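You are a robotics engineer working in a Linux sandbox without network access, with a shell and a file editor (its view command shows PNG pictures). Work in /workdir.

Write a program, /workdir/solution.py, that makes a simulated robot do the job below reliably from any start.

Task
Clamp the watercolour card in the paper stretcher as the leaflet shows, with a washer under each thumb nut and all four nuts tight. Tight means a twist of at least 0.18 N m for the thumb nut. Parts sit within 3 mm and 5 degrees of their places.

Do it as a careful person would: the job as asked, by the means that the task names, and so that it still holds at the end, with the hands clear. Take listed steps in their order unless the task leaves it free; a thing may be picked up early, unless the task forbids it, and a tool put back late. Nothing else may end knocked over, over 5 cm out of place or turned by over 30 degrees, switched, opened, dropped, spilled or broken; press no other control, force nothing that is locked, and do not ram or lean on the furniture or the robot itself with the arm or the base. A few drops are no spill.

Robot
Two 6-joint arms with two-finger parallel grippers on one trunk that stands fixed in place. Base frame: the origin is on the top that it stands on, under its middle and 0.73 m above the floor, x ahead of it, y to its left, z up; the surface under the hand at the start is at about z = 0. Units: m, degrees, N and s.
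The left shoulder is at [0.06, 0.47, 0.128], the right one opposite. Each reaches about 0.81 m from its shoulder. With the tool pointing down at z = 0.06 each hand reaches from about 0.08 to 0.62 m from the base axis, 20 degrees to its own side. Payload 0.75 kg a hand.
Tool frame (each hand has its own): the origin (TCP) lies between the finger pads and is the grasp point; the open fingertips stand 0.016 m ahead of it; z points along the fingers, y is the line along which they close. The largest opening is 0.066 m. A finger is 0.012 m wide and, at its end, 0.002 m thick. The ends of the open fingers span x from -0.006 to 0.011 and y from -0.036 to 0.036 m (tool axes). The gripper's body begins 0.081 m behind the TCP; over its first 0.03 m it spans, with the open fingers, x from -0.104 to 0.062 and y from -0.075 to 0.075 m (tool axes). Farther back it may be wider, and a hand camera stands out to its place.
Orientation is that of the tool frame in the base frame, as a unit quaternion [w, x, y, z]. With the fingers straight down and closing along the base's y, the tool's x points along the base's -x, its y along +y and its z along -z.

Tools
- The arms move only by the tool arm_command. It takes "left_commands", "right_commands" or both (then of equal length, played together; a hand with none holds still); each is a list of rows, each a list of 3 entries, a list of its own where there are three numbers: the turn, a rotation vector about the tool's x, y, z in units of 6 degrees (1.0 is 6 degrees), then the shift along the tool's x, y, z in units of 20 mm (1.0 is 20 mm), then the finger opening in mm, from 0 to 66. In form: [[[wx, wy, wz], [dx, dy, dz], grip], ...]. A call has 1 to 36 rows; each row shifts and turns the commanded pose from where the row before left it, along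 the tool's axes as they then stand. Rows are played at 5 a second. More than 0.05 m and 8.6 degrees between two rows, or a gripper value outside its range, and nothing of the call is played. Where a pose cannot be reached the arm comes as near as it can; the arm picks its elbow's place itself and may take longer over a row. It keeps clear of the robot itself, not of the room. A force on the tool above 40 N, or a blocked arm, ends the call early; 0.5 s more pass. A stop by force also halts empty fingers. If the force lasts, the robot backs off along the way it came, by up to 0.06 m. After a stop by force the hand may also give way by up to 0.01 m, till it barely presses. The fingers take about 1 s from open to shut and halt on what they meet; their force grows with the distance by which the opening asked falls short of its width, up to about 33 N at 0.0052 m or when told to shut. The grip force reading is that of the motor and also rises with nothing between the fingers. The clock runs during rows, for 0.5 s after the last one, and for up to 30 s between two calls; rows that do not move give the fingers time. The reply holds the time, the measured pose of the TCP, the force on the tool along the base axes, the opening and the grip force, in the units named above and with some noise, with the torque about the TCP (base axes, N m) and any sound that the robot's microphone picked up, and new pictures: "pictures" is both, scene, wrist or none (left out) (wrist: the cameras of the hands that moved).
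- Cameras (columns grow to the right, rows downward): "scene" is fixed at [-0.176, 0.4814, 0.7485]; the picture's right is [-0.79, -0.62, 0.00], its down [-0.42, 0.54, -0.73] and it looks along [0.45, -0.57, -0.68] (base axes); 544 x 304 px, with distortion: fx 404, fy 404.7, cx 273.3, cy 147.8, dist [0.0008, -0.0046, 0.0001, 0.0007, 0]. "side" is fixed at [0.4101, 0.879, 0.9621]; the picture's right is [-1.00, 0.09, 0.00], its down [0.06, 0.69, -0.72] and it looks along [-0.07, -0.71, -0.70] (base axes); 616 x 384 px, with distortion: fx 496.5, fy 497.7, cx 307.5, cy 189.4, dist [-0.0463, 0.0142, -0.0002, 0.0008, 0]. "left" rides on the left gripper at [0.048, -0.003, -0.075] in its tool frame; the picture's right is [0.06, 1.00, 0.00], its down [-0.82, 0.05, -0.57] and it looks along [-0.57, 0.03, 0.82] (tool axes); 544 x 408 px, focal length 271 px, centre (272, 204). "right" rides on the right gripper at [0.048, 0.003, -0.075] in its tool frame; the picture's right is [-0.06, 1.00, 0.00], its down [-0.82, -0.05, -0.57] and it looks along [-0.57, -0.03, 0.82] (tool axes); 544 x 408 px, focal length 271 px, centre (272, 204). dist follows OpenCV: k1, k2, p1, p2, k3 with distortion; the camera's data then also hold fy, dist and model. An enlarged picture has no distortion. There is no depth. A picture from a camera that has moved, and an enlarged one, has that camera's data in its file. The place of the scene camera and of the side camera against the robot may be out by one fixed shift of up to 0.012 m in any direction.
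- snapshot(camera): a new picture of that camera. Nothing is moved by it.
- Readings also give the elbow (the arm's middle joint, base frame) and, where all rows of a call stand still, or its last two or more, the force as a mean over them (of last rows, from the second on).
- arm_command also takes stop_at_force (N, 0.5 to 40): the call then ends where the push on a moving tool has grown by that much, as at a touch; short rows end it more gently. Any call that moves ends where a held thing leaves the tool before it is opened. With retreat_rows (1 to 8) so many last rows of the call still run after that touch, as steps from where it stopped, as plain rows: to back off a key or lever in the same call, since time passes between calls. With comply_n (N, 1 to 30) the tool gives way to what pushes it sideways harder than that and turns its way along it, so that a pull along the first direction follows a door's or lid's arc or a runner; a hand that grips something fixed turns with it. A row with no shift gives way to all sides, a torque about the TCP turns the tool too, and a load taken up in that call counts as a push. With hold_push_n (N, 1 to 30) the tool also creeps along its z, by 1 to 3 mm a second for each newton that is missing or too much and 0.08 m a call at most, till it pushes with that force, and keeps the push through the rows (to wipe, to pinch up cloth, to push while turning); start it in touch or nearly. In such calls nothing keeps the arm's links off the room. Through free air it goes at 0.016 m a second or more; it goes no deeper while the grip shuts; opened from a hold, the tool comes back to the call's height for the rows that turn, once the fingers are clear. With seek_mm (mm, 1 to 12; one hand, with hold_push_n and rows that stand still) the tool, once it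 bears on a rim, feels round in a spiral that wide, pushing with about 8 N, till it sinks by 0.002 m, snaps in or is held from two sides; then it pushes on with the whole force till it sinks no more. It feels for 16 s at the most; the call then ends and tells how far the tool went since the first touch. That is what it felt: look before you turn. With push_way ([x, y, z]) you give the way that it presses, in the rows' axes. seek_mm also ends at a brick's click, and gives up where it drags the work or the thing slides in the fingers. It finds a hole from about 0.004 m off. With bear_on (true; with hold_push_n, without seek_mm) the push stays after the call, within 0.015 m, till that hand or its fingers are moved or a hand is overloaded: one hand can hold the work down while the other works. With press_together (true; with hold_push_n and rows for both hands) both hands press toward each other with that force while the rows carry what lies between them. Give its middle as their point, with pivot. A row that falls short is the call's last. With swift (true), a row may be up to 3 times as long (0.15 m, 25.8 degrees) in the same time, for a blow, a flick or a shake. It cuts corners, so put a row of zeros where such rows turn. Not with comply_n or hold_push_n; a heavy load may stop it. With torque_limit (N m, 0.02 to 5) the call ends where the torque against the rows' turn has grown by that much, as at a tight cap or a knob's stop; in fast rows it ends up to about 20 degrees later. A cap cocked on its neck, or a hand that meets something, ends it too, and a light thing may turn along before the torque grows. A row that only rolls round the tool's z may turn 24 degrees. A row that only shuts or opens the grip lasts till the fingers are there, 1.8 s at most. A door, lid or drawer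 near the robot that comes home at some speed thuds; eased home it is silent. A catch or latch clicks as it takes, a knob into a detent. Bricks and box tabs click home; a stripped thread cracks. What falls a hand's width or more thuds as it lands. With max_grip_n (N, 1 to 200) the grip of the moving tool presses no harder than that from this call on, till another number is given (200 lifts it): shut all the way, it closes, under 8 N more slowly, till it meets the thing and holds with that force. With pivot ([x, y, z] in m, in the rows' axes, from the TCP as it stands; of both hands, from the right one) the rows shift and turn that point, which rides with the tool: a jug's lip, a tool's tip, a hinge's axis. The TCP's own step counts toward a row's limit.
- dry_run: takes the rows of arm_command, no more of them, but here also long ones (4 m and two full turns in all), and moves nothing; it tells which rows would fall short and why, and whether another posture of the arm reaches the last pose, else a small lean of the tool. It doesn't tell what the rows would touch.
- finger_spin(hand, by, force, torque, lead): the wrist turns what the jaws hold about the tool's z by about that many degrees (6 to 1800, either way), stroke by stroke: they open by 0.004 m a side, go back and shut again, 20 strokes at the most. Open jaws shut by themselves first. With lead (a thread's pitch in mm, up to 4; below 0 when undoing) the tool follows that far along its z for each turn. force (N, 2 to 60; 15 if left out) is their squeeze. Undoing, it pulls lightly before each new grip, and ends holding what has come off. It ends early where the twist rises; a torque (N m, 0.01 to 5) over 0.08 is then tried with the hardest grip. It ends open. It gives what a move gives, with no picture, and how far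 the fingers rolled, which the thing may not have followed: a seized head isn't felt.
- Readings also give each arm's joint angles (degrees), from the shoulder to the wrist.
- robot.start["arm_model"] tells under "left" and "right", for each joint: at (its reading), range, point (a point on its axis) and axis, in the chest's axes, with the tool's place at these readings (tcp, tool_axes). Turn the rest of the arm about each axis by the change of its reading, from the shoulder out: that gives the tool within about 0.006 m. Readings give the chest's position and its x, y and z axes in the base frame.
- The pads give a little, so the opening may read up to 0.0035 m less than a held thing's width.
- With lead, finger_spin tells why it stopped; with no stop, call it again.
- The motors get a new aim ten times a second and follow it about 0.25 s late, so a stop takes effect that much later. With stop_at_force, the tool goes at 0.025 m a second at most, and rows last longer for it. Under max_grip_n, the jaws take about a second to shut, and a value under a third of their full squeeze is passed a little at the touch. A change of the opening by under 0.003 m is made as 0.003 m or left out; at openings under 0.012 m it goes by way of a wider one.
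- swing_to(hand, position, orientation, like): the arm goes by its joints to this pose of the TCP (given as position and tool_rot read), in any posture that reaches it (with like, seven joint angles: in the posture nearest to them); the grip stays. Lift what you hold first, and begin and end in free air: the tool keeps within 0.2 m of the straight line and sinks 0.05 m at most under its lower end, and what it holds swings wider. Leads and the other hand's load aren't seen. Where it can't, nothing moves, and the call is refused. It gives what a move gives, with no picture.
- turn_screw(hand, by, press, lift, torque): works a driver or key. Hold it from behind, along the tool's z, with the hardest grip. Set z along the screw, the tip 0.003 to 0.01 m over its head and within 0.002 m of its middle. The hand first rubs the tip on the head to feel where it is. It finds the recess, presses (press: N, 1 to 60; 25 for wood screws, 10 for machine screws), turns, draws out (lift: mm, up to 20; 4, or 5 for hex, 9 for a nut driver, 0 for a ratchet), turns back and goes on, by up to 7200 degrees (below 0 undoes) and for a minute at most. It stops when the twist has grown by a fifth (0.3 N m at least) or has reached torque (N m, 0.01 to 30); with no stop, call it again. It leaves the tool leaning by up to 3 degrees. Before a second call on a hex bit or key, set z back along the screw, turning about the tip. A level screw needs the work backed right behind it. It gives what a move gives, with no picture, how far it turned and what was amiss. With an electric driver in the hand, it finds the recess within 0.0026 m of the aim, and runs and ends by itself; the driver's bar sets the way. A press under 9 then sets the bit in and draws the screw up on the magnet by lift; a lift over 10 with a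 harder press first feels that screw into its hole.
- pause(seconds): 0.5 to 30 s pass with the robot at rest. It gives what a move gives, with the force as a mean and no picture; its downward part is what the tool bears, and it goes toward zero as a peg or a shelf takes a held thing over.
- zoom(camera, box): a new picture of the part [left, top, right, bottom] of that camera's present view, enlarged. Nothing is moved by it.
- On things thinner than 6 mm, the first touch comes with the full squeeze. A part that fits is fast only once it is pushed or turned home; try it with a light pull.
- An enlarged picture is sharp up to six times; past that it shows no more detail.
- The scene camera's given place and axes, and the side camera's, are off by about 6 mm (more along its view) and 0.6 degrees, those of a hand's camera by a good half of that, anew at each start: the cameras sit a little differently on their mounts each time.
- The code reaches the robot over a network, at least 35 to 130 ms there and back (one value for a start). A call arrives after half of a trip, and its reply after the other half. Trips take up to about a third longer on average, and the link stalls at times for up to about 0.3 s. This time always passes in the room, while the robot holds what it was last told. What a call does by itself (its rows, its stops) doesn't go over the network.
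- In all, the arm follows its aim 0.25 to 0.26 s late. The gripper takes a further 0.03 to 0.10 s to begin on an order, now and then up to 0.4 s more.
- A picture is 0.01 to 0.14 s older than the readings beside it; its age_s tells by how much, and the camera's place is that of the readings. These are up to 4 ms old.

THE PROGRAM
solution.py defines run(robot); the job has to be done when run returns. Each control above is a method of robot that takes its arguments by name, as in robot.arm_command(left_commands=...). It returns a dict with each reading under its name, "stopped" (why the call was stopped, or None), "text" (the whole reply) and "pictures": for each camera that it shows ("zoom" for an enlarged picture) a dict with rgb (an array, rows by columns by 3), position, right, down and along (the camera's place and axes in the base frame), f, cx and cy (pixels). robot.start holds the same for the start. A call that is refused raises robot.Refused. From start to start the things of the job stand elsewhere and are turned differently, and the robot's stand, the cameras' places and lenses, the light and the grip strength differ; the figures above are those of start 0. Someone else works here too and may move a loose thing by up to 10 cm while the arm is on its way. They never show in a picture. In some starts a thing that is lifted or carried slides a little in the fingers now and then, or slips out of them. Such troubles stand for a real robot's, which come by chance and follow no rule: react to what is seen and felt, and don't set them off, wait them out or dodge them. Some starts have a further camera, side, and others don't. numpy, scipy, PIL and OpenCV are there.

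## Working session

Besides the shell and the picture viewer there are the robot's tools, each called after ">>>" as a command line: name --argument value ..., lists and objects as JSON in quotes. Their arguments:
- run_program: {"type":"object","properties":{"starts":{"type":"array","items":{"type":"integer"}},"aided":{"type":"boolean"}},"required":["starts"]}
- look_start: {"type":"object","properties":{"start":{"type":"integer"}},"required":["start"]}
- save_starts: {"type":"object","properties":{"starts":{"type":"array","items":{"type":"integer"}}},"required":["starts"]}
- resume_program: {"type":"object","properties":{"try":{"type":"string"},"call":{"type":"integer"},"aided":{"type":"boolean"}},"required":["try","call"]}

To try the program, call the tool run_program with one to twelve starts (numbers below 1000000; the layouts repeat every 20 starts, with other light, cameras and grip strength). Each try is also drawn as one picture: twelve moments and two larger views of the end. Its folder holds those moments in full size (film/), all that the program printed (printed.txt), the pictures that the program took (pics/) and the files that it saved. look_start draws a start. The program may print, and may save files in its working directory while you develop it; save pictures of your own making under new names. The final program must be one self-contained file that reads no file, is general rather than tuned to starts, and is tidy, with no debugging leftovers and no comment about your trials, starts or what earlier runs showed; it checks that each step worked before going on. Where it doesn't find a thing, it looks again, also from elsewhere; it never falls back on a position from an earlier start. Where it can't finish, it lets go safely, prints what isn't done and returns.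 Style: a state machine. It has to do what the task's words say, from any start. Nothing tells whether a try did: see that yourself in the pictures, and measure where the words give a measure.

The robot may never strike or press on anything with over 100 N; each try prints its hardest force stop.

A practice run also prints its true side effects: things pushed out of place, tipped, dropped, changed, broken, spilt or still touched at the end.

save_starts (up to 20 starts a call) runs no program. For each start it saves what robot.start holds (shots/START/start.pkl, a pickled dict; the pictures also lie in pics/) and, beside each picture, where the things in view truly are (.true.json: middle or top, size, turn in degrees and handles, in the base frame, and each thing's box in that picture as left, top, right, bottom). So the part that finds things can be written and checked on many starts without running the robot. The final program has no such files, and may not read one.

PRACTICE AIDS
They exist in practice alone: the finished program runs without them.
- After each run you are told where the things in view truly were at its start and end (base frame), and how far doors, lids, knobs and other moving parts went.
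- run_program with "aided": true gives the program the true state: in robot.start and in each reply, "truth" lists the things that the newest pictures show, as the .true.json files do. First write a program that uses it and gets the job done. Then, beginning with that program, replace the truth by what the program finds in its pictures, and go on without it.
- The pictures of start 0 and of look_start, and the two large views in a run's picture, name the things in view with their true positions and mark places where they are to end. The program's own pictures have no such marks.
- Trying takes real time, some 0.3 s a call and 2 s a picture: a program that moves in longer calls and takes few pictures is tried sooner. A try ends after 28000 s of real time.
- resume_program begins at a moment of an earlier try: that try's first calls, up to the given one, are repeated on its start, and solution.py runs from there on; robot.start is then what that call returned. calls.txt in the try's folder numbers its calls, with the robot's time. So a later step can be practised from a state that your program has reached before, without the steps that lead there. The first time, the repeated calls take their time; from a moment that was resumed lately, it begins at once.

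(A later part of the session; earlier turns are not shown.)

>>> run_program --starts '[360,361,364,366,368,371,372,373,376,378]'

```text
start 360: the program ran to its end; ended at 2030 s after 1065 calls; force stops 0; side effects: none; picture: runs/050_start360/film.png
truly, at the start (base frame, m): watercolour card middle [0.42, 0.222, 0.041], turned -90.0 degrees; long clamp bar middle [0.36, -0.243, 0.02], turned 0.0 degrees; short clamp bar middle [0.36, -0.363, 0.02], turned 0.0 degrees; long clamp bar middle [0.282, -0.285, 0.02], turned -179.0 degrees; short clamp bar middle [0.303, -0.471, 0.02], turned 139.0 degrees; washer middle [0.3, 0.307, 0.022], turned -90.0 degrees; washer middle [0.3, 0.25, 0.022], turned -90.0 degrees; washer middle [0.3, 0.193, 0.022], turned -90.0 degrees; washer middle [0.3, 0.136, 0.022], turned -90.0 degrees; thumb nut middle [0.185, -0.024, 0.008], turned -5.0 degrees; thumb nut middle [0.186, 0.149, 0.011], turned -155.0 degrees; thumb nut middle [0.202, -0.095, 0.02], turned 50.0 degrees; thumb nut middle [0.51, 0.069, 0.02], turned 65.0 degrees; stretcher base middle [0.36, -0.058, 0.041], turned -90.0 degrees; stretcher parts board middle [0.36, -0.058, 0.02], turned -90.0 degrees; brush handle middle [0.33, 0.417, 0.053], turned -90.0 degrees
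truly, at the end (base frame, m): watercolour card middle [0.359, -0.056, 0.035], turned -90.0 degrees; long clamp bar middle [0.277, -0.055, 0.044], turned 90.0 degrees; short clamp bar middle [0.357, -0.17, 0.044], turned -1.0 degrees; long clamp bar middle [0.44, -0.057, 0.044], turned -91.0 degrees; short clamp bar middle [0.359, 0.057, 0.044], turned 179.0 degrees; washer middle [0.439, -0.17, 0.054], turned -2.0 degrees; washer middle [0.275, -0.168, 0.054], turned -163.0 degrees; washer middle [0.442, 0.055, 0.054], turned -91.0 degrees; washer middle [0.278, 0.057, 0.054], turned -87.0 degrees; thumb nut middle [0.275, -0.169, 0.064], turned 0.0 degrees; thumb nut middle [0.442, 0.056, 0.064], turned 87.0 degrees; thumb nut middle [0.439, -0.17, 0.064], turned -59.0 degrees; thumb nut middle [0.278, 0.057, 0.064], turned 20.0 degrees; brush handle middle [0.33, 0.417, 0.053], turned -90.0 degrees; brush head middle [0.25, 0.417, 0.041], turned -90.0 degrees; water pot middle [0.33, 0.497, 0.036], turned -90.0 degrees
The card is clamped, and all four thumb nuts are tight.

start 361: the program ran to its end; ended at 2115 s after 1061 calls; force stops 0; side effects: none; picture: runs/050_start361/film.png
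truly, at the start (base frame, m): watercolour card middle [0.42, 0.172, 0.041], turned -90.0 degrees; long clamp bar middle [0.36, -0.293, 0.02], turned 0.0 degrees; short clamp bar middle [0.314, -0.395, 0.02], turned -170.0 degrees; long clamp bar middle [0.422, -0.532, 0.014], turned 179.0 degrees; short clamp bar middle [0.36, -0.473, 0.02], turned 0.0 degrees; washer middle [0.3, 0.257, 0.022], turned -90.0 degrees; washer middle [0.3, 0.2, 0.022], turned -90.0 degrees; washer middle [0.3, 0.143, 0.022], turned -90.0 degrees; washer middle [0.3, 0.086, 0.022], turned -90.0 degrees; thumb nut middle [0.154, 0.093, 0.008], turned 13.0 degrees; thumb nut middle [0.184, 0.128, 0.012], turned -91.0 degrees; thumb nut middle [0.156, 0.247, 0.008], turned 20.0 degrees; thumb nut middle [0.186, -0.199, 0.012], turned -80.0 degrees; stretcher base middle [0.36, -0.108, 0.041], turned -90.0 degrees; stretcher parts board middle [0.36, -0.108, 0.02], turned -90.0 degrees; brush handle middle [0.33, 0.367, 0.053], turned -90.0 degrees
truly, at the end (base frame, m): watercolour card middle [0.359, -0.11, 0.035], turned -90.0 degrees; long clamp bar middle [0.276, -0.109, 0.044], turned 90.0 degrees; short clamp bar middle [0.358, 0.004, 0.044], turned 180.0 degrees; long clamp bar middle [0.44, -0.109, 0.044], turned -90.0 degrees; short clamp bar middle [0.357, -0.222, 0.044], turned -1.0 degrees; washer middle [0.44, -0.223, 0.054], turned -173.0 degrees; washer middle [0.276, -0.222, 0.054], turned -155.0 degrees; washer middle [0.44, 0.004, 0.054], turned -69.0 degrees; washer middle [0.277, 0.004, 0.054], turned -101.0 degrees; thumb nut middle [0.276, 0.004, 0.064], turned 59.0 degrees; thumb nut middle [0.276, -0.222, 0.064], turned 127.0 degrees; thumb nut middle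 [0.44, 0.003, 0.064], turned 27.0 degrees; thumb nut middle [0.44, -0.223, 0.064], turned -105.0 degrees; brush handle middle [0.33, 0.367, 0.053], turned -90.0 degrees; water pot middle [0.33, 0.447, 0.036], turned -90.0 degrees; brush head middle [0.25, 0.367, 0.041], turned -90.0 degrees
The card is clamped, and all four thumb nuts are tight.

start 364: the program ran to its end; ended at 1980 s after 965 calls; force stops 0; side effects: none; picture: runs/050_start364/film.png
truly, at the start (base frame, m): watercolour card middle [0.42, 0.122, 0.041], turned -90.0 degrees; long clamp bar middle [0.341, -0.351, 0.02], turned -170.0 degrees; short clamp bar middle [0.443, -0.464, 0.02], turned 170.0 degrees; long clamp bar middle [0.207, -0.158, 0.02], turned -97.0 degrees; short clamp bar middle [0.283, -0.559, 0.02], turned 94.0 degrees; washer middle [0.3, 0.207, 0.022], turned -90.0 degrees; washer middle [0.3, 0.15, 0.022], turned -90.0 degrees; washer middle [0.3, 0.093, 0.022], turned -90.0 degrees; washer middle [0.3, 0.036, 0.022], turned -90.0 degrees; thumb nut middle [0.169, 0.166, 0.008], turned -8.0 degrees; thumb nut middle [0.145, 0.122, 0.008], turned -102.0 degrees; thumb nut middle [0.508, -0.12, 0.02], turned -125.0 degrees; thumb nut middle [0.503, -0.047, 0.02], turned -82.0 degrees; stretcher base middle [0.36, -0.158, 0.041], turned -90.0 degrees; stretcher parts board middle [0.36, -0.158, 0.02], turned -90.0 degrees; brush handle middle [0.33, 0.317, 0.053], turned -90.0 degrees
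truly, at the end (base frame, m): watercolour card middle [0.358, -0.16, 0.035], turned -90.0 degrees; long clamp bar middle [0.441, -0.16, 0.044], turned -90.0 degrees; short clamp bar middle [0.359, -0.273, 0.044], turned 180.0 degrees; long clamp bar middle [0.276, -0.16, 0.044], turned -90.0 degrees; short clamp bar middle [0.359, -0.046, 0.044], turned -180.0 degrees; washer middle [0.441, -0.273, 0.054], turned 164.0 degrees; washer middle [0.276, -0.272, 0.054], turned -152.0 degrees; washer middle [0.441, -0.046, 0.054], turned -113.0 degrees; washer middle [0.276, -0.047, 0.054], turned -98.0 degrees; thumb nut middle [0.44, -0.046, 0.064], turned 28.0 degrees; thumb nut middle [0.276, -0.272, 0.064], turned -77.0 degrees; thumb nut middle [0.44, -0.272, 0.064], turned -169.0 degrees; thumb nut middle [0.276, -0.046, 0.064], turned -109.0 degrees; water pot middle [0.33, 0.397, 0.036], turned -90.0 degrees; brush handle middle [0.33, 0.317, 0.053], turned -90.0 degrees; water pot lid middle [0.25, 0.397, 0.018], turned -90.0 degrees
The card is clamped, and all four thumb nuts are tight.

start 366: the program ran to its end; ended at 1908 s after 978 calls; force stops 0; side effects: none; picture: runs/050_start366/film.png
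truly, at the start (base frame, m): watercolour card middle [0.42, 0.222, 0.041], turned -90.0 degrees; long clamp bar middle [0.36, -0.243, 0.02], turned 0.0 degrees; short clamp bar middle [0.303, -0.356, 0.02], turned 6.0 degrees; long clamp bar middle [0.31, -0.295, 0.02], turned -177.0 degrees; short clamp bar middle [0.382, -0.466, 0.02], turned -161.0 degrees; washer middle [0.3, 0.307, 0.022], turned -90.0 degrees; washer middle [0.3, 0.25, 0.022], turned -90.0 degrees; washer middle [0.3, 0.193, 0.022], turned -90.0 degrees; washer middle [0.3, 0.136, 0.022], turned -90.0 degrees; thumb nut middle [0.141, 0.158, 0.008], turned 87.0 degrees; thumb nut middle [0.513, 0.103, 0.02], turned -143.0 degrees; thumb nut middle [0.176, 0.241, 0.008], turned 35.0 degrees; thumb nut middle [0.208, -0.076, 0.02], turned 141.0 degrees; stretcher base middle [0.36, -0.058, 0.041], turned -90.0 degrees; stretcher parts board middle [0.36, -0.058, 0.02], turned -90.0 degrees; brush handle middle [0.33, 0.417, 0.053], turned -90.0 degrees
truly, at the end (base frame, m): watercolour card middle [0.359, -0.058, 0.035], turned -91.0 degrees; long clamp bar middle [0.277, -0.057, 0.044], turned 89.0 degrees; short clamp bar middle [0.357, -0.171, 0.044], turned -1.0 degrees; long clamp bar middle [0.441, -0.059, 0.044], turned -91.0 degrees; short clamp bar middle [0.361, 0.056, 0.044], turned -1.0 degrees; washer middle [0.439, -0.172, 0.054], turned 38.0 degrees; washer middle [0.275, -0.17, 0.054], turned -97.0 degrees; washer middle [0.443, 0.054, 0.054], turned -93.0 degrees; washer middle [0.279, 0.056, 0.054], turned -89.0 degrees; thumb nut middle [0.278, 0.056, 0.064], turned -1.0 degrees; thumb nut middle [0.442, 0.054, 0.064], turned 172.0 degrees; thumb nut middle [0.439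, -0.172, 0.064], turned 35.0 degrees; thumb nut middle [0.275, -0.17, 0.064], turned 90.0 degrees; brush handle middle [0.33, 0.417, 0.053], turned -90.0 degrees; brush head middle [0.25, 0.417, 0.041], turned -90.0 degrees; water pot middle [0.33, 0.497, 0.036], turned -90.0 degrees
The card is clamped, and all four thumb nuts are tight.

start 368: the program ran to its end; ended at 2168 s after 1070 calls; force stops 0; side effects: none; picture: runs/050_start368/film.png
truly, at the start (base frame, m): watercolour card middle [0.42, 0.222, 0.041], turned -90.0 degrees; long clamp bar middle [0.272, -0.231, 0.02], turned 173.0 degrees; short clamp bar middle [0.36, -0.363, 0.02], turned 0.0 degrees; long clamp bar middle [0.36, -0.303, 0.02], turned 0.0 degrees; short clamp bar middle [0.345, -0.45, 0.02], turned 10.0 degrees; washer middle [0.3, 0.307, 0.022], turned -90.0 degrees; washer middle [0.3, 0.25, 0.022], turned -90.0 degrees; washer middle [0.3, 0.193, 0.022], turned -90.0 degrees; washer middle [0.3, 0.136, 0.022], turned -90.0 degrees; thumb nut middle [0.172, 0.086, 0.008], turned -28.0 degrees; thumb nut middle [0.253, 0.191, 0.02], turned -29.0 degrees; thumb nut middle [0.159, 0.255, 0.008], turned 150.0 degrees; thumb nut middle [0.16, 0.204, 0.008], turned 121.0 degrees; stretcher base middle [0.36, -0.058, 0.041], turned -90.0 degrees; stretcher parts board middle [0.36, -0.058, 0.02], turned -90.0 degrees; brush handle middle [0.33, 0.417, 0.053], turned -90.0 degrees
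truly, at the end (base frame, m): watercolour card middle [0.359, -0.058, 0.035], turned -91.0 degrees; long clamp bar middle [0.276, -0.059, 0.044], turned -91.0 degrees; short clamp bar middle [0.358, -0.173, 0.044], turned -1.0 degrees; long clamp bar middle [0.441, -0.061, 0.044], turned 89.0 degrees; short clamp bar middle [0.359, 0.053, 0.044], turned 179.0 degrees; washer middle [0.44, -0.173, 0.054], turned -151.0 degrees; washer middle [0.275, -0.172, 0.054], turned -118.0 degrees; thumb nut middle [0.278, 0.055, 0.064], turned -152.0 degrees; thumb nut middle [0.442, 0.053, 0.064], turned -46.0 degrees; thumb nut middle [0.276, -0.171, 0.064], turned 170.0 degrees; thumb nut middle [0.439, -0.173, 0.064], turned -101.0 degrees; brush handle middle [0.33, 0.417, 0.053], turned -90.0 degrees; brush head middle [0.25, 0.417, 0.041], turned -90.0 degrees; water pot middle [0.33, 0.497, 0.036], turned -90.0 degrees; water pot lid middle [0.25, 0.497, 0.018], turned -90.0 degrees; pan carrier middle [0.405, 0.517, 0.018], turned -90.0 degrees
The card is clamped, and all four thumb nuts are tight.

start 371: the program ran to its end; ended at 967 s after 435 calls; force stops 0; side effects: none; picture: runs/050_start371/film.png
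truly, at the start (base frame, m): watercolour card middle [0.42, 0.172, 0.041], turned -90.0 degrees; long clamp bar middle [0.18, -0.152, 0.01], turned 93.0 degrees; short clamp bar middle [0.36, -0.413, 0.02], turned 0.0 degrees; long clamp bar middle [0.36, -0.353, 0.02], turned 0.0 degrees; short clamp bar middle [0.384, -0.543, 0.014], turned 170.0 degrees; washer middle [0.3, 0.257, 0.022], turned -90.0 degrees; washer middle [0.3, 0.2, 0.022], turned -90.0 degrees; washer middle [0.3, 0.143, 0.022], turned -90.0 degrees; washer middle [0.3, 0.086, 0.022], turned -90.0 degrees; thumb nut middle [0.185, 0.259, 0.012], turned -86.0 degrees; thumb nut middle [0.189, 0.177, 0.01], turned 71.0 degrees; thumb nut middle [0.504, -0.03, 0.02], turned -74.0 degrees; thumb nut middle [0.232, 0.056, 0.02], turned 135.0 degrees; stretcher base middle [0.36, -0.108, 0.041], turned -90.0 degrees; stretcher parts board middle [0.36, -0.108, 0.02], turned -90.0 degrees; brush handle middle [0.33, 0.367, 0.053], turned -90.0 degrees
truly, at the end (base frame, m): watercolour card middle [0.36, -0.107, 0.035], turned -91.0 degrees; long clamp bar middle [0.136, 0.195, 0.013], turned 90.0 degrees; short clamp bar middle [0.36, -0.413, 0.02], turned 0.0 degrees; long clamp bar middle [0.277, -0.108, 0.044], turned 90.0 degrees; short clamp bar middle [0.384, -0.543, 0.013], turned 170.0 degrees; washer middle [0.3, 0.257, 0.022], turned -90.0 degrees; washer middle [0.3, 0.2, 0.022], turned -90.0 degrees; washer middle [0.3, 0.143, 0.022], turned -90.0 degrees; washer middle [0.3, 0.086, 0.022], turned -90.0 degrees; thumb nut middle [0.185, 0.259, 0.012], turned -86.0 degrees; thumb nut middle [0.189, 0.177, 0.01], turned 71.0 degrees; thumb nut middle [0.504, -0.03, 0.02], turned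 -74.0 degrees; thumb nut middle [0.232, 0.056, 0.02], turned 135.0 degrees; brush handle middle [0.33, 0.367, 0.053], turned -90.0 degrees; water pot middle [0.33, 0.447, 0.036], turned -90.0 degrees; brush head middle [0.25, 0.367, 0.041], turned -90.0 degrees
Not done: 1 x long bar, 2 x short bar, 4 x washer, 4 x thumb nut (the long bar has been moved)

start 372: the program ran to its end; ended at 2165 s after 1075 calls; force stops 0; side effects: none; picture: runs/050_start372/film.png
truly, at the start (base frame, m): watercolour card middle [0.42, 0.272, 0.041], turned -90.0 degrees; long clamp bar middle [0.36, -0.193, 0.02], turned 0.0 degrees; short clamp bar middle [0.36, -0.313, 0.02], turned 0.0 degrees; long clamp bar middle [0.36, -0.253, 0.02], turned 0.0 degrees; short clamp bar middle [0.307, -0.428, 0.018], turned 58.0 degrees; washer middle [0.3, 0.357, 0.022], turned -90.0 degrees; washer middle [0.3, 0.3, 0.022], turned -90.0 degrees; washer middle [0.3, 0.243, 0.022], turned -90.0 degrees; washer middle [0.3, 0.186, 0.022], turned -90.0 degrees; thumb nut middle [0.24, 0.316, 0.02], turned -74.0 degrees; thumb nut middle [0.178, 0.072, 0.008], turned 30.0 degrees; thumb nut middle [0.147, 0.351, 0.008], turned 162.0 degrees; thumb nut middle [0.513, 0.274, 0.02], turned -2.0 degrees; stretcher base middle [0.36, -0.008, 0.041], turned -90.0 degrees; brush handle middle [0.33, 0.467, 0.053], turned -90.0 degrees; stretcher parts board middle [0.36, -0.008, 0.02], turned -90.0 degrees
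truly, at the end (base frame, m): watercolour card middle [0.358, -0.011, 0.035], turned -92.0 degrees; long clamp bar middle [0.276, -0.009, 0.044], turned 89.0 degrees; short clamp bar middle [0.357, -0.123, 0.044], turned -1.0 degrees; long clamp bar middle [0.441, -0.012, 0.044], turned 89.0 degrees; short clamp bar middle [0.36, 0.103, 0.044], turned -1.0 degrees; washer middle [0.439, -0.124, 0.054], turned -123.0 degrees; washer middle [0.275, -0.121, 0.054], turned -141.0 degrees; washer middle [0.443, 0.101, 0.054], turned -90.0 degrees; washer middle [0.279, 0.105, 0.054], turned -106.0 degrees; thumb nut middle [0.439, -0.124, 0.064], turned -25.0 degrees; thumb nut middle [0.279, 0.105, 0.064], turned -91.0 degrees; thumb nut middle [0.275, -0.121, 0.064], turned -119.0 degrees; thumb nut middle [0.443, 0.102, 0.064], turned 84.0 degrees; brush handle middle [0.33, 0.467, 0.053], turned -90.0 degrees; brush head middle [0.25, 0.467, 0.041], turned -90.0 degrees; water pot middle [0.33, 0.547, 0.036], turned -90.0 degrees
The card is clamped, and all four thumb nuts are tight.

start 373: the program ran to its end; ended at 2090 s after 1028 calls; force stops 0; side effects: none; picture: runs/050_start373/film.png
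truly, at the start (base frame, m): watercolour card middle [0.42, 0.222, 0.041], turned -90.0 degrees; long clamp bar middle [0.316, -0.257, 0.02], turned -179.0 degrees; short clamp bar middle [0.36, -0.363, 0.02], turned 0.0 degrees; long clamp bar middle [0.36, -0.303, 0.02], turned 0.0 degrees; short clamp bar middle [0.355, -0.464, 0.02], turned -6.0 degrees; washer middle [0.3, 0.307, 0.022], turned -90.0 degrees; washer middle [0.3, 0.25, 0.022], turned -90.0 degrees; washer middle [0.3, 0.193, 0.022], turned -90.0 degrees; washer middle [0.3, 0.136, 0.022], turned -90.0 degrees; thumb nut middle [0.175, 0.268, 0.008], turned 100.0 degrees; thumb nut middle [0.181, 0.311, 0.008], turned -16.0 degrees; thumb nut middle [0.154, 0.191, 0.008], turned 60.0 degrees; thumb nut middle [0.187, -0.102, 0.012], turned 100.0 degrees; stretcher base middle [0.36, -0.058, 0.041], turned -90.0 degrees; stretcher parts board middle [0.36, -0.058, 0.02], turned -90.0 degrees; stretcher leaflet middle [0.638, -0.042, 0.133], turned -89.0 degrees
truly, at the end (base frame, m): watercolour card middle [0.358, -0.057, 0.035], turned -92.0 degrees; long clamp bar middle [0.276, -0.057, 0.044], turned -91.0 degrees; short clamp bar middle [0.357, -0.171, 0.044], turned -1.0 degrees; long clamp bar middle [0.441, -0.06, 0.044], turned 89.0 degrees; short clamp bar middle [0.36, 0.055, 0.044], turned 179.0 degrees; washer middle [0.438, -0.173, 0.054], turned -120.0 degrees; washer middle [0.274, -0.169, 0.054], turned -96.0 degrees; washer middle [0.443, 0.053, 0.054], turned -91.0 degrees; washer middle [0.278, 0.057, 0.054], turned -106.0 degrees; thumb nut middle [0.443, 0.054, 0.064], turned 177.0 degrees; thumb nut middle [0.438, -0.172, 0.064], turned -13.0 degrees; thumb nut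 middle [0.279, 0.057, 0.064], turned -14.0 degrees; thumb nut middle [0.274, -0.169, 0.064], turned 162.0 degrees; brush handle middle [0.33, 0.417, 0.053], turned -90.0 degrees; brush head middle [0.25, 0.417, 0.041], turned -90.0 degrees; water pot middle [0.33, 0.497, 0.036], turned -90.0 degrees
The card is clamped, and all four thumb nuts are tight.

start 376: the program ran to its end; ended at 3704 s after 1773 calls; force stops 0; side effects: none; picture: runs/050_start376/film.png
truly, at the start (base frame, m): watercolour card middle [0.42, 0.222, 0.041], turned -90.0 degrees; long clamp bar middle [0.36, -0.243, 0.02], turned 0.0 degrees; short clamp bar middle [0.36, -0.363, 0.02], turned 0.0 degrees; long clamp bar middle [0.36, -0.303, 0.02], turned 0.0 degrees; short clamp bar middle [0.331, -0.5, 0.008], turned 173.0 degrees; washer middle [0.3, 0.307, 0.022], turned -90.0 degrees; washer middle [0.3, 0.25, 0.022], turned -90.0 degrees; washer middle [0.3, 0.193, 0.022], turned -90.0 degrees; washer middle [0.3, 0.136, 0.022], turned -90.0 degrees; thumb nut middle [0.242, 0.206, 0.02], turned 29.0 degrees; thumb nut middle [0.163, -0.054, 0.008], turned 54.0 degrees; thumb nut middle [0.187, -0.106, 0.01], turned -149.0 degrees; thumb nut middle [0.212, 0.092, 0.02], turned -77.0 degrees; stretcher base middle [0.36, -0.058, 0.041], turned -90.0 degrees; stretcher parts board middle [0.36, -0.058, 0.02], turned -90.0 degrees; brush handle middle [0.33, 0.417, 0.053], turned -90.0 degrees
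truly, at the end (base frame, m): watercolour card middle [0.359, -0.056, 0.035], turned -91.0 degrees; long clamp bar middle [0.277, -0.057, 0.044], turned 90.0 degrees; short clamp bar middle [0.36, -0.169, 0.044], turned 0.0 degrees; long clamp bar middle [0.441, -0.056, 0.044], turned 90.0 degrees; short clamp bar middle [0.358, 0.056, 0.044], turned 0.0 degrees; washer middle [0.441, -0.17, 0.054], turned 112.0 degrees; washer middle [0.278, -0.17, 0.054], turned -96.0 degrees; washer middle [0.44, 0.057, 0.054], turned -90.0 degrees; washer middle [0.277, 0.056, 0.054], turned -83.0 degrees; thumb nut middle [0.44, 0.056, 0.064], turned 4.0 degrees; thumb nut middle [0.442, -0.17, 0.064], turned 66.0 degrees; thumb nut middle [0.278, -0.17, 0.064], turned -121.0 degrees; thumb nut middle [0.276, 0.056, 0.064], turned -121.0 degrees; brush handle middle [0.33, 0.417, 0.053], turned -90.0 degrees; brush head middle [0.25, 0.417, 0.041], turned -90.0 degrees; water pot middle [0.33, 0.497, 0.036], turned -90.0 degrees
The card is clamped, and all four thumb nuts are tight.

start 378: the program ran to its end; ended at 2374 s after 1271 calls; force stops 0; side effects: none; picture: runs/050_start378/film.png
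truly, at the start (base frame, m): watercolour card middle [0.42, 0.222, 0.041], turned -90.0 degrees; long clamp bar middle [0.36, -0.243, 0.02], turned 0.0 degrees; short clamp bar middle [0.312, -0.366, 0.02], turned 176.0 degrees; long clamp bar middle [0.36, -0.303, 0.02], turned 0.0 degrees; short clamp bar middle [0.355, -0.491, 0.015], turned 17.0 degrees; washer middle [0.3, 0.307, 0.022], turned -90.0 degrees; washer middle [0.3, 0.25, 0.022], turned -90.0 degrees; washer middle [0.3, 0.193, 0.022], turned -90.0 degrees; washer middle [0.3, 0.136, 0.022], turned -90.0 degrees; thumb nut middle [0.177, 0.333, 0.008], turned 17.0 degrees; thumb nut middle [0.176, 0.226, 0.008], turned 3.0 degrees; thumb nut middle [0.189, -0.049, 0.011], turned -173.0 degrees; thumb nut middle [0.226, 0.021, 0.02], turned -149.0 degrees; stretcher base middle [0.36, -0.058, 0.041], turned -90.0 degrees; stretcher parts board middle [0.36, -0.058, 0.02], turned -90.0 degrees; brush handle middle [0.33, 0.417, 0.053], turned -90.0 degrees
truly, at the end (base frame, m): watercolour card middle [0.359, -0.055, 0.035], turned -92.0 degrees; long clamp bar middle [0.276, -0.056, 0.044], turned 89.0 degrees; short clamp bar middle [0.357, -0.17, 0.044], turned 179.0 degrees; long clamp bar middle [0.441, -0.058, 0.044], turned 89.0 degrees; short clamp bar middle [0.36, 0.056, 0.044], turned 179.0 degrees; washer middle [0.439, -0.17, 0.054], turned -121.0 degrees; washer middle [0.275, -0.169, 0.054], turned -99.0 degrees; washer middle [0.442, 0.056, 0.054], turned -69.0 degrees; washer middle [0.278, 0.058, 0.054], turned -85.0 degrees; thumb nut middle [0.442, 0.056, 0.064], turned 108.0 degrees; thumb nut middle [0.278, 0.058, 0.064], turned -48.0 degrees; thumb nut middle [0.439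, -0.17, 0.064], turned -152.0 degrees; thumb nut middle [0.275, -0.168, 0.064], turned -162.0 degrees; brush handle middle [0.33, 0.417, 0.053], turned -90.0 degrees; brush head middle [0.25, 0.417, 0.041], turned -90.0 degrees; water pot middle [0.33, 0.497, 0.036], turned -90.0 degrees
The card is clamped, and all four thumb nuts are tight.
```

```bash
cd /workdir; cmp solution.py dev/final_050.py && echo same; cat runs/050_start371/printed.txt; ls runs/050_start371/pics | tail -5; for d in runs/050_start*; do [ -d $d ] && echo $d $(grep -c swing_to $d/calls.txt) $(wc -l < $d/calls.txt); done; sed -n 1,6p runs/050_start371/calls.txt | cut -c1-200
```

```text
same
Not done: 1 x long bar, 2 x short bar, 4 x washer, 4 x thumb nut (the long bar has been moved)
477_left.png
478_left.json
478_left.png
479_left.json
479_left.png
runs/050_start360 6 1065
runs/050_start361 7 1061
runs/050_start364 6 965
runs/050_start366 6 978
runs/050_start368 7 1070
runs/050_start371 2 435
runs/050_start372 6 1075
runs/050_start373 6 1028
runs/050_start376 6 1773
runs/050_start378 6 1271
1 2.1 s swing_to
2 5.8 s arm_command
3 6.6 s swing_to
4 11.2 s arm_command
5 14.3 s arm_command
6 18.7 s arm_command
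```

View /workdir/runs/050_start371/film.png

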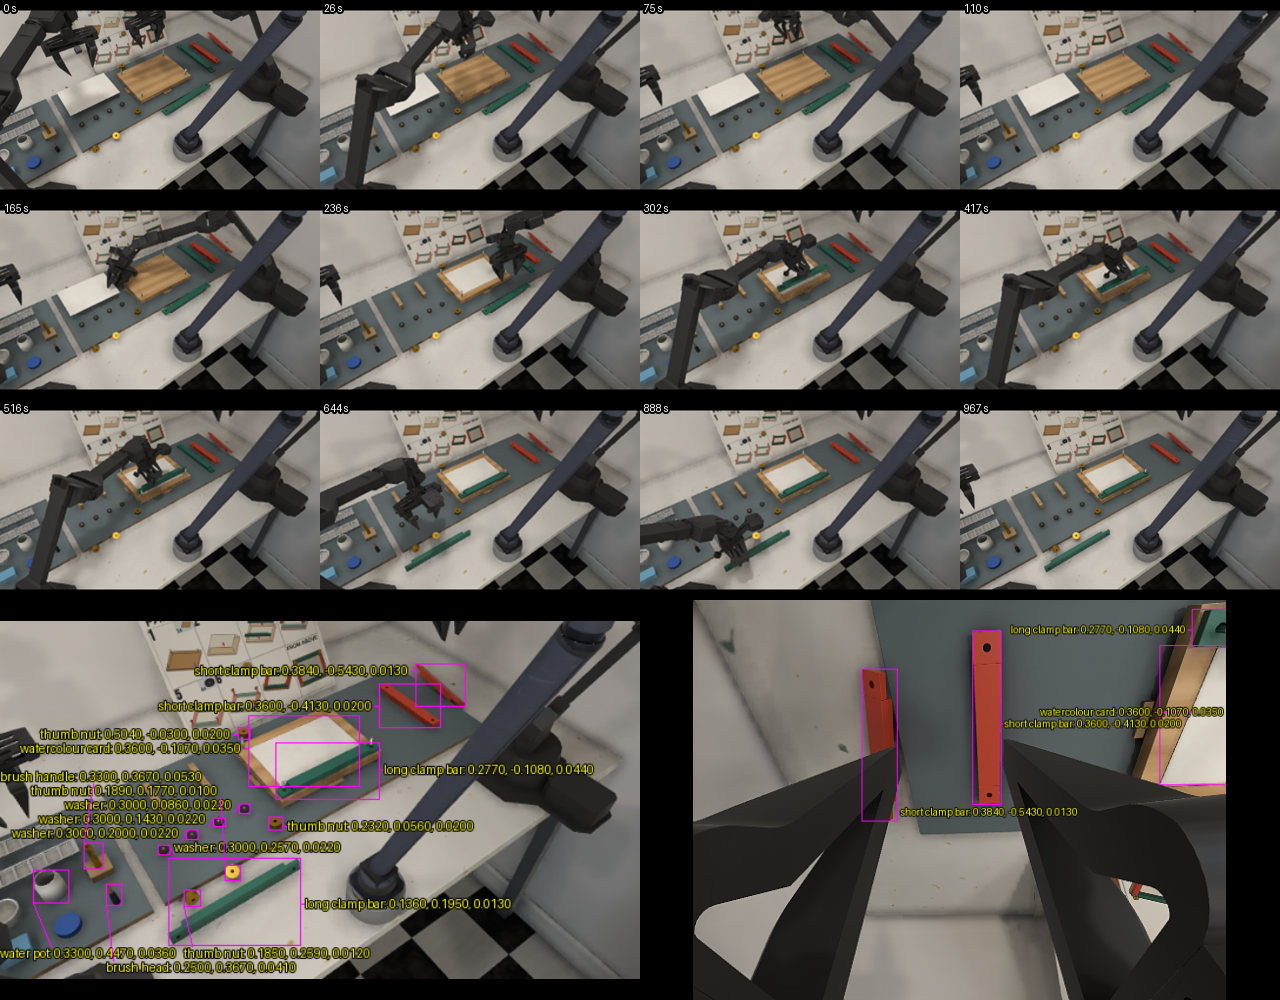

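>>> save_starts --starts '[371,376]'

```text
shots/371: start.pkl, pics/000_scene.true.json, pics/000_right.true.json, pics/000_left.true.json, pics/000_side.true.json
shots/376: start.pkl, pics/000_scene.true.json, pics/000_right.true.json, pics/000_left.true.json, pics/000_side.true.json
```

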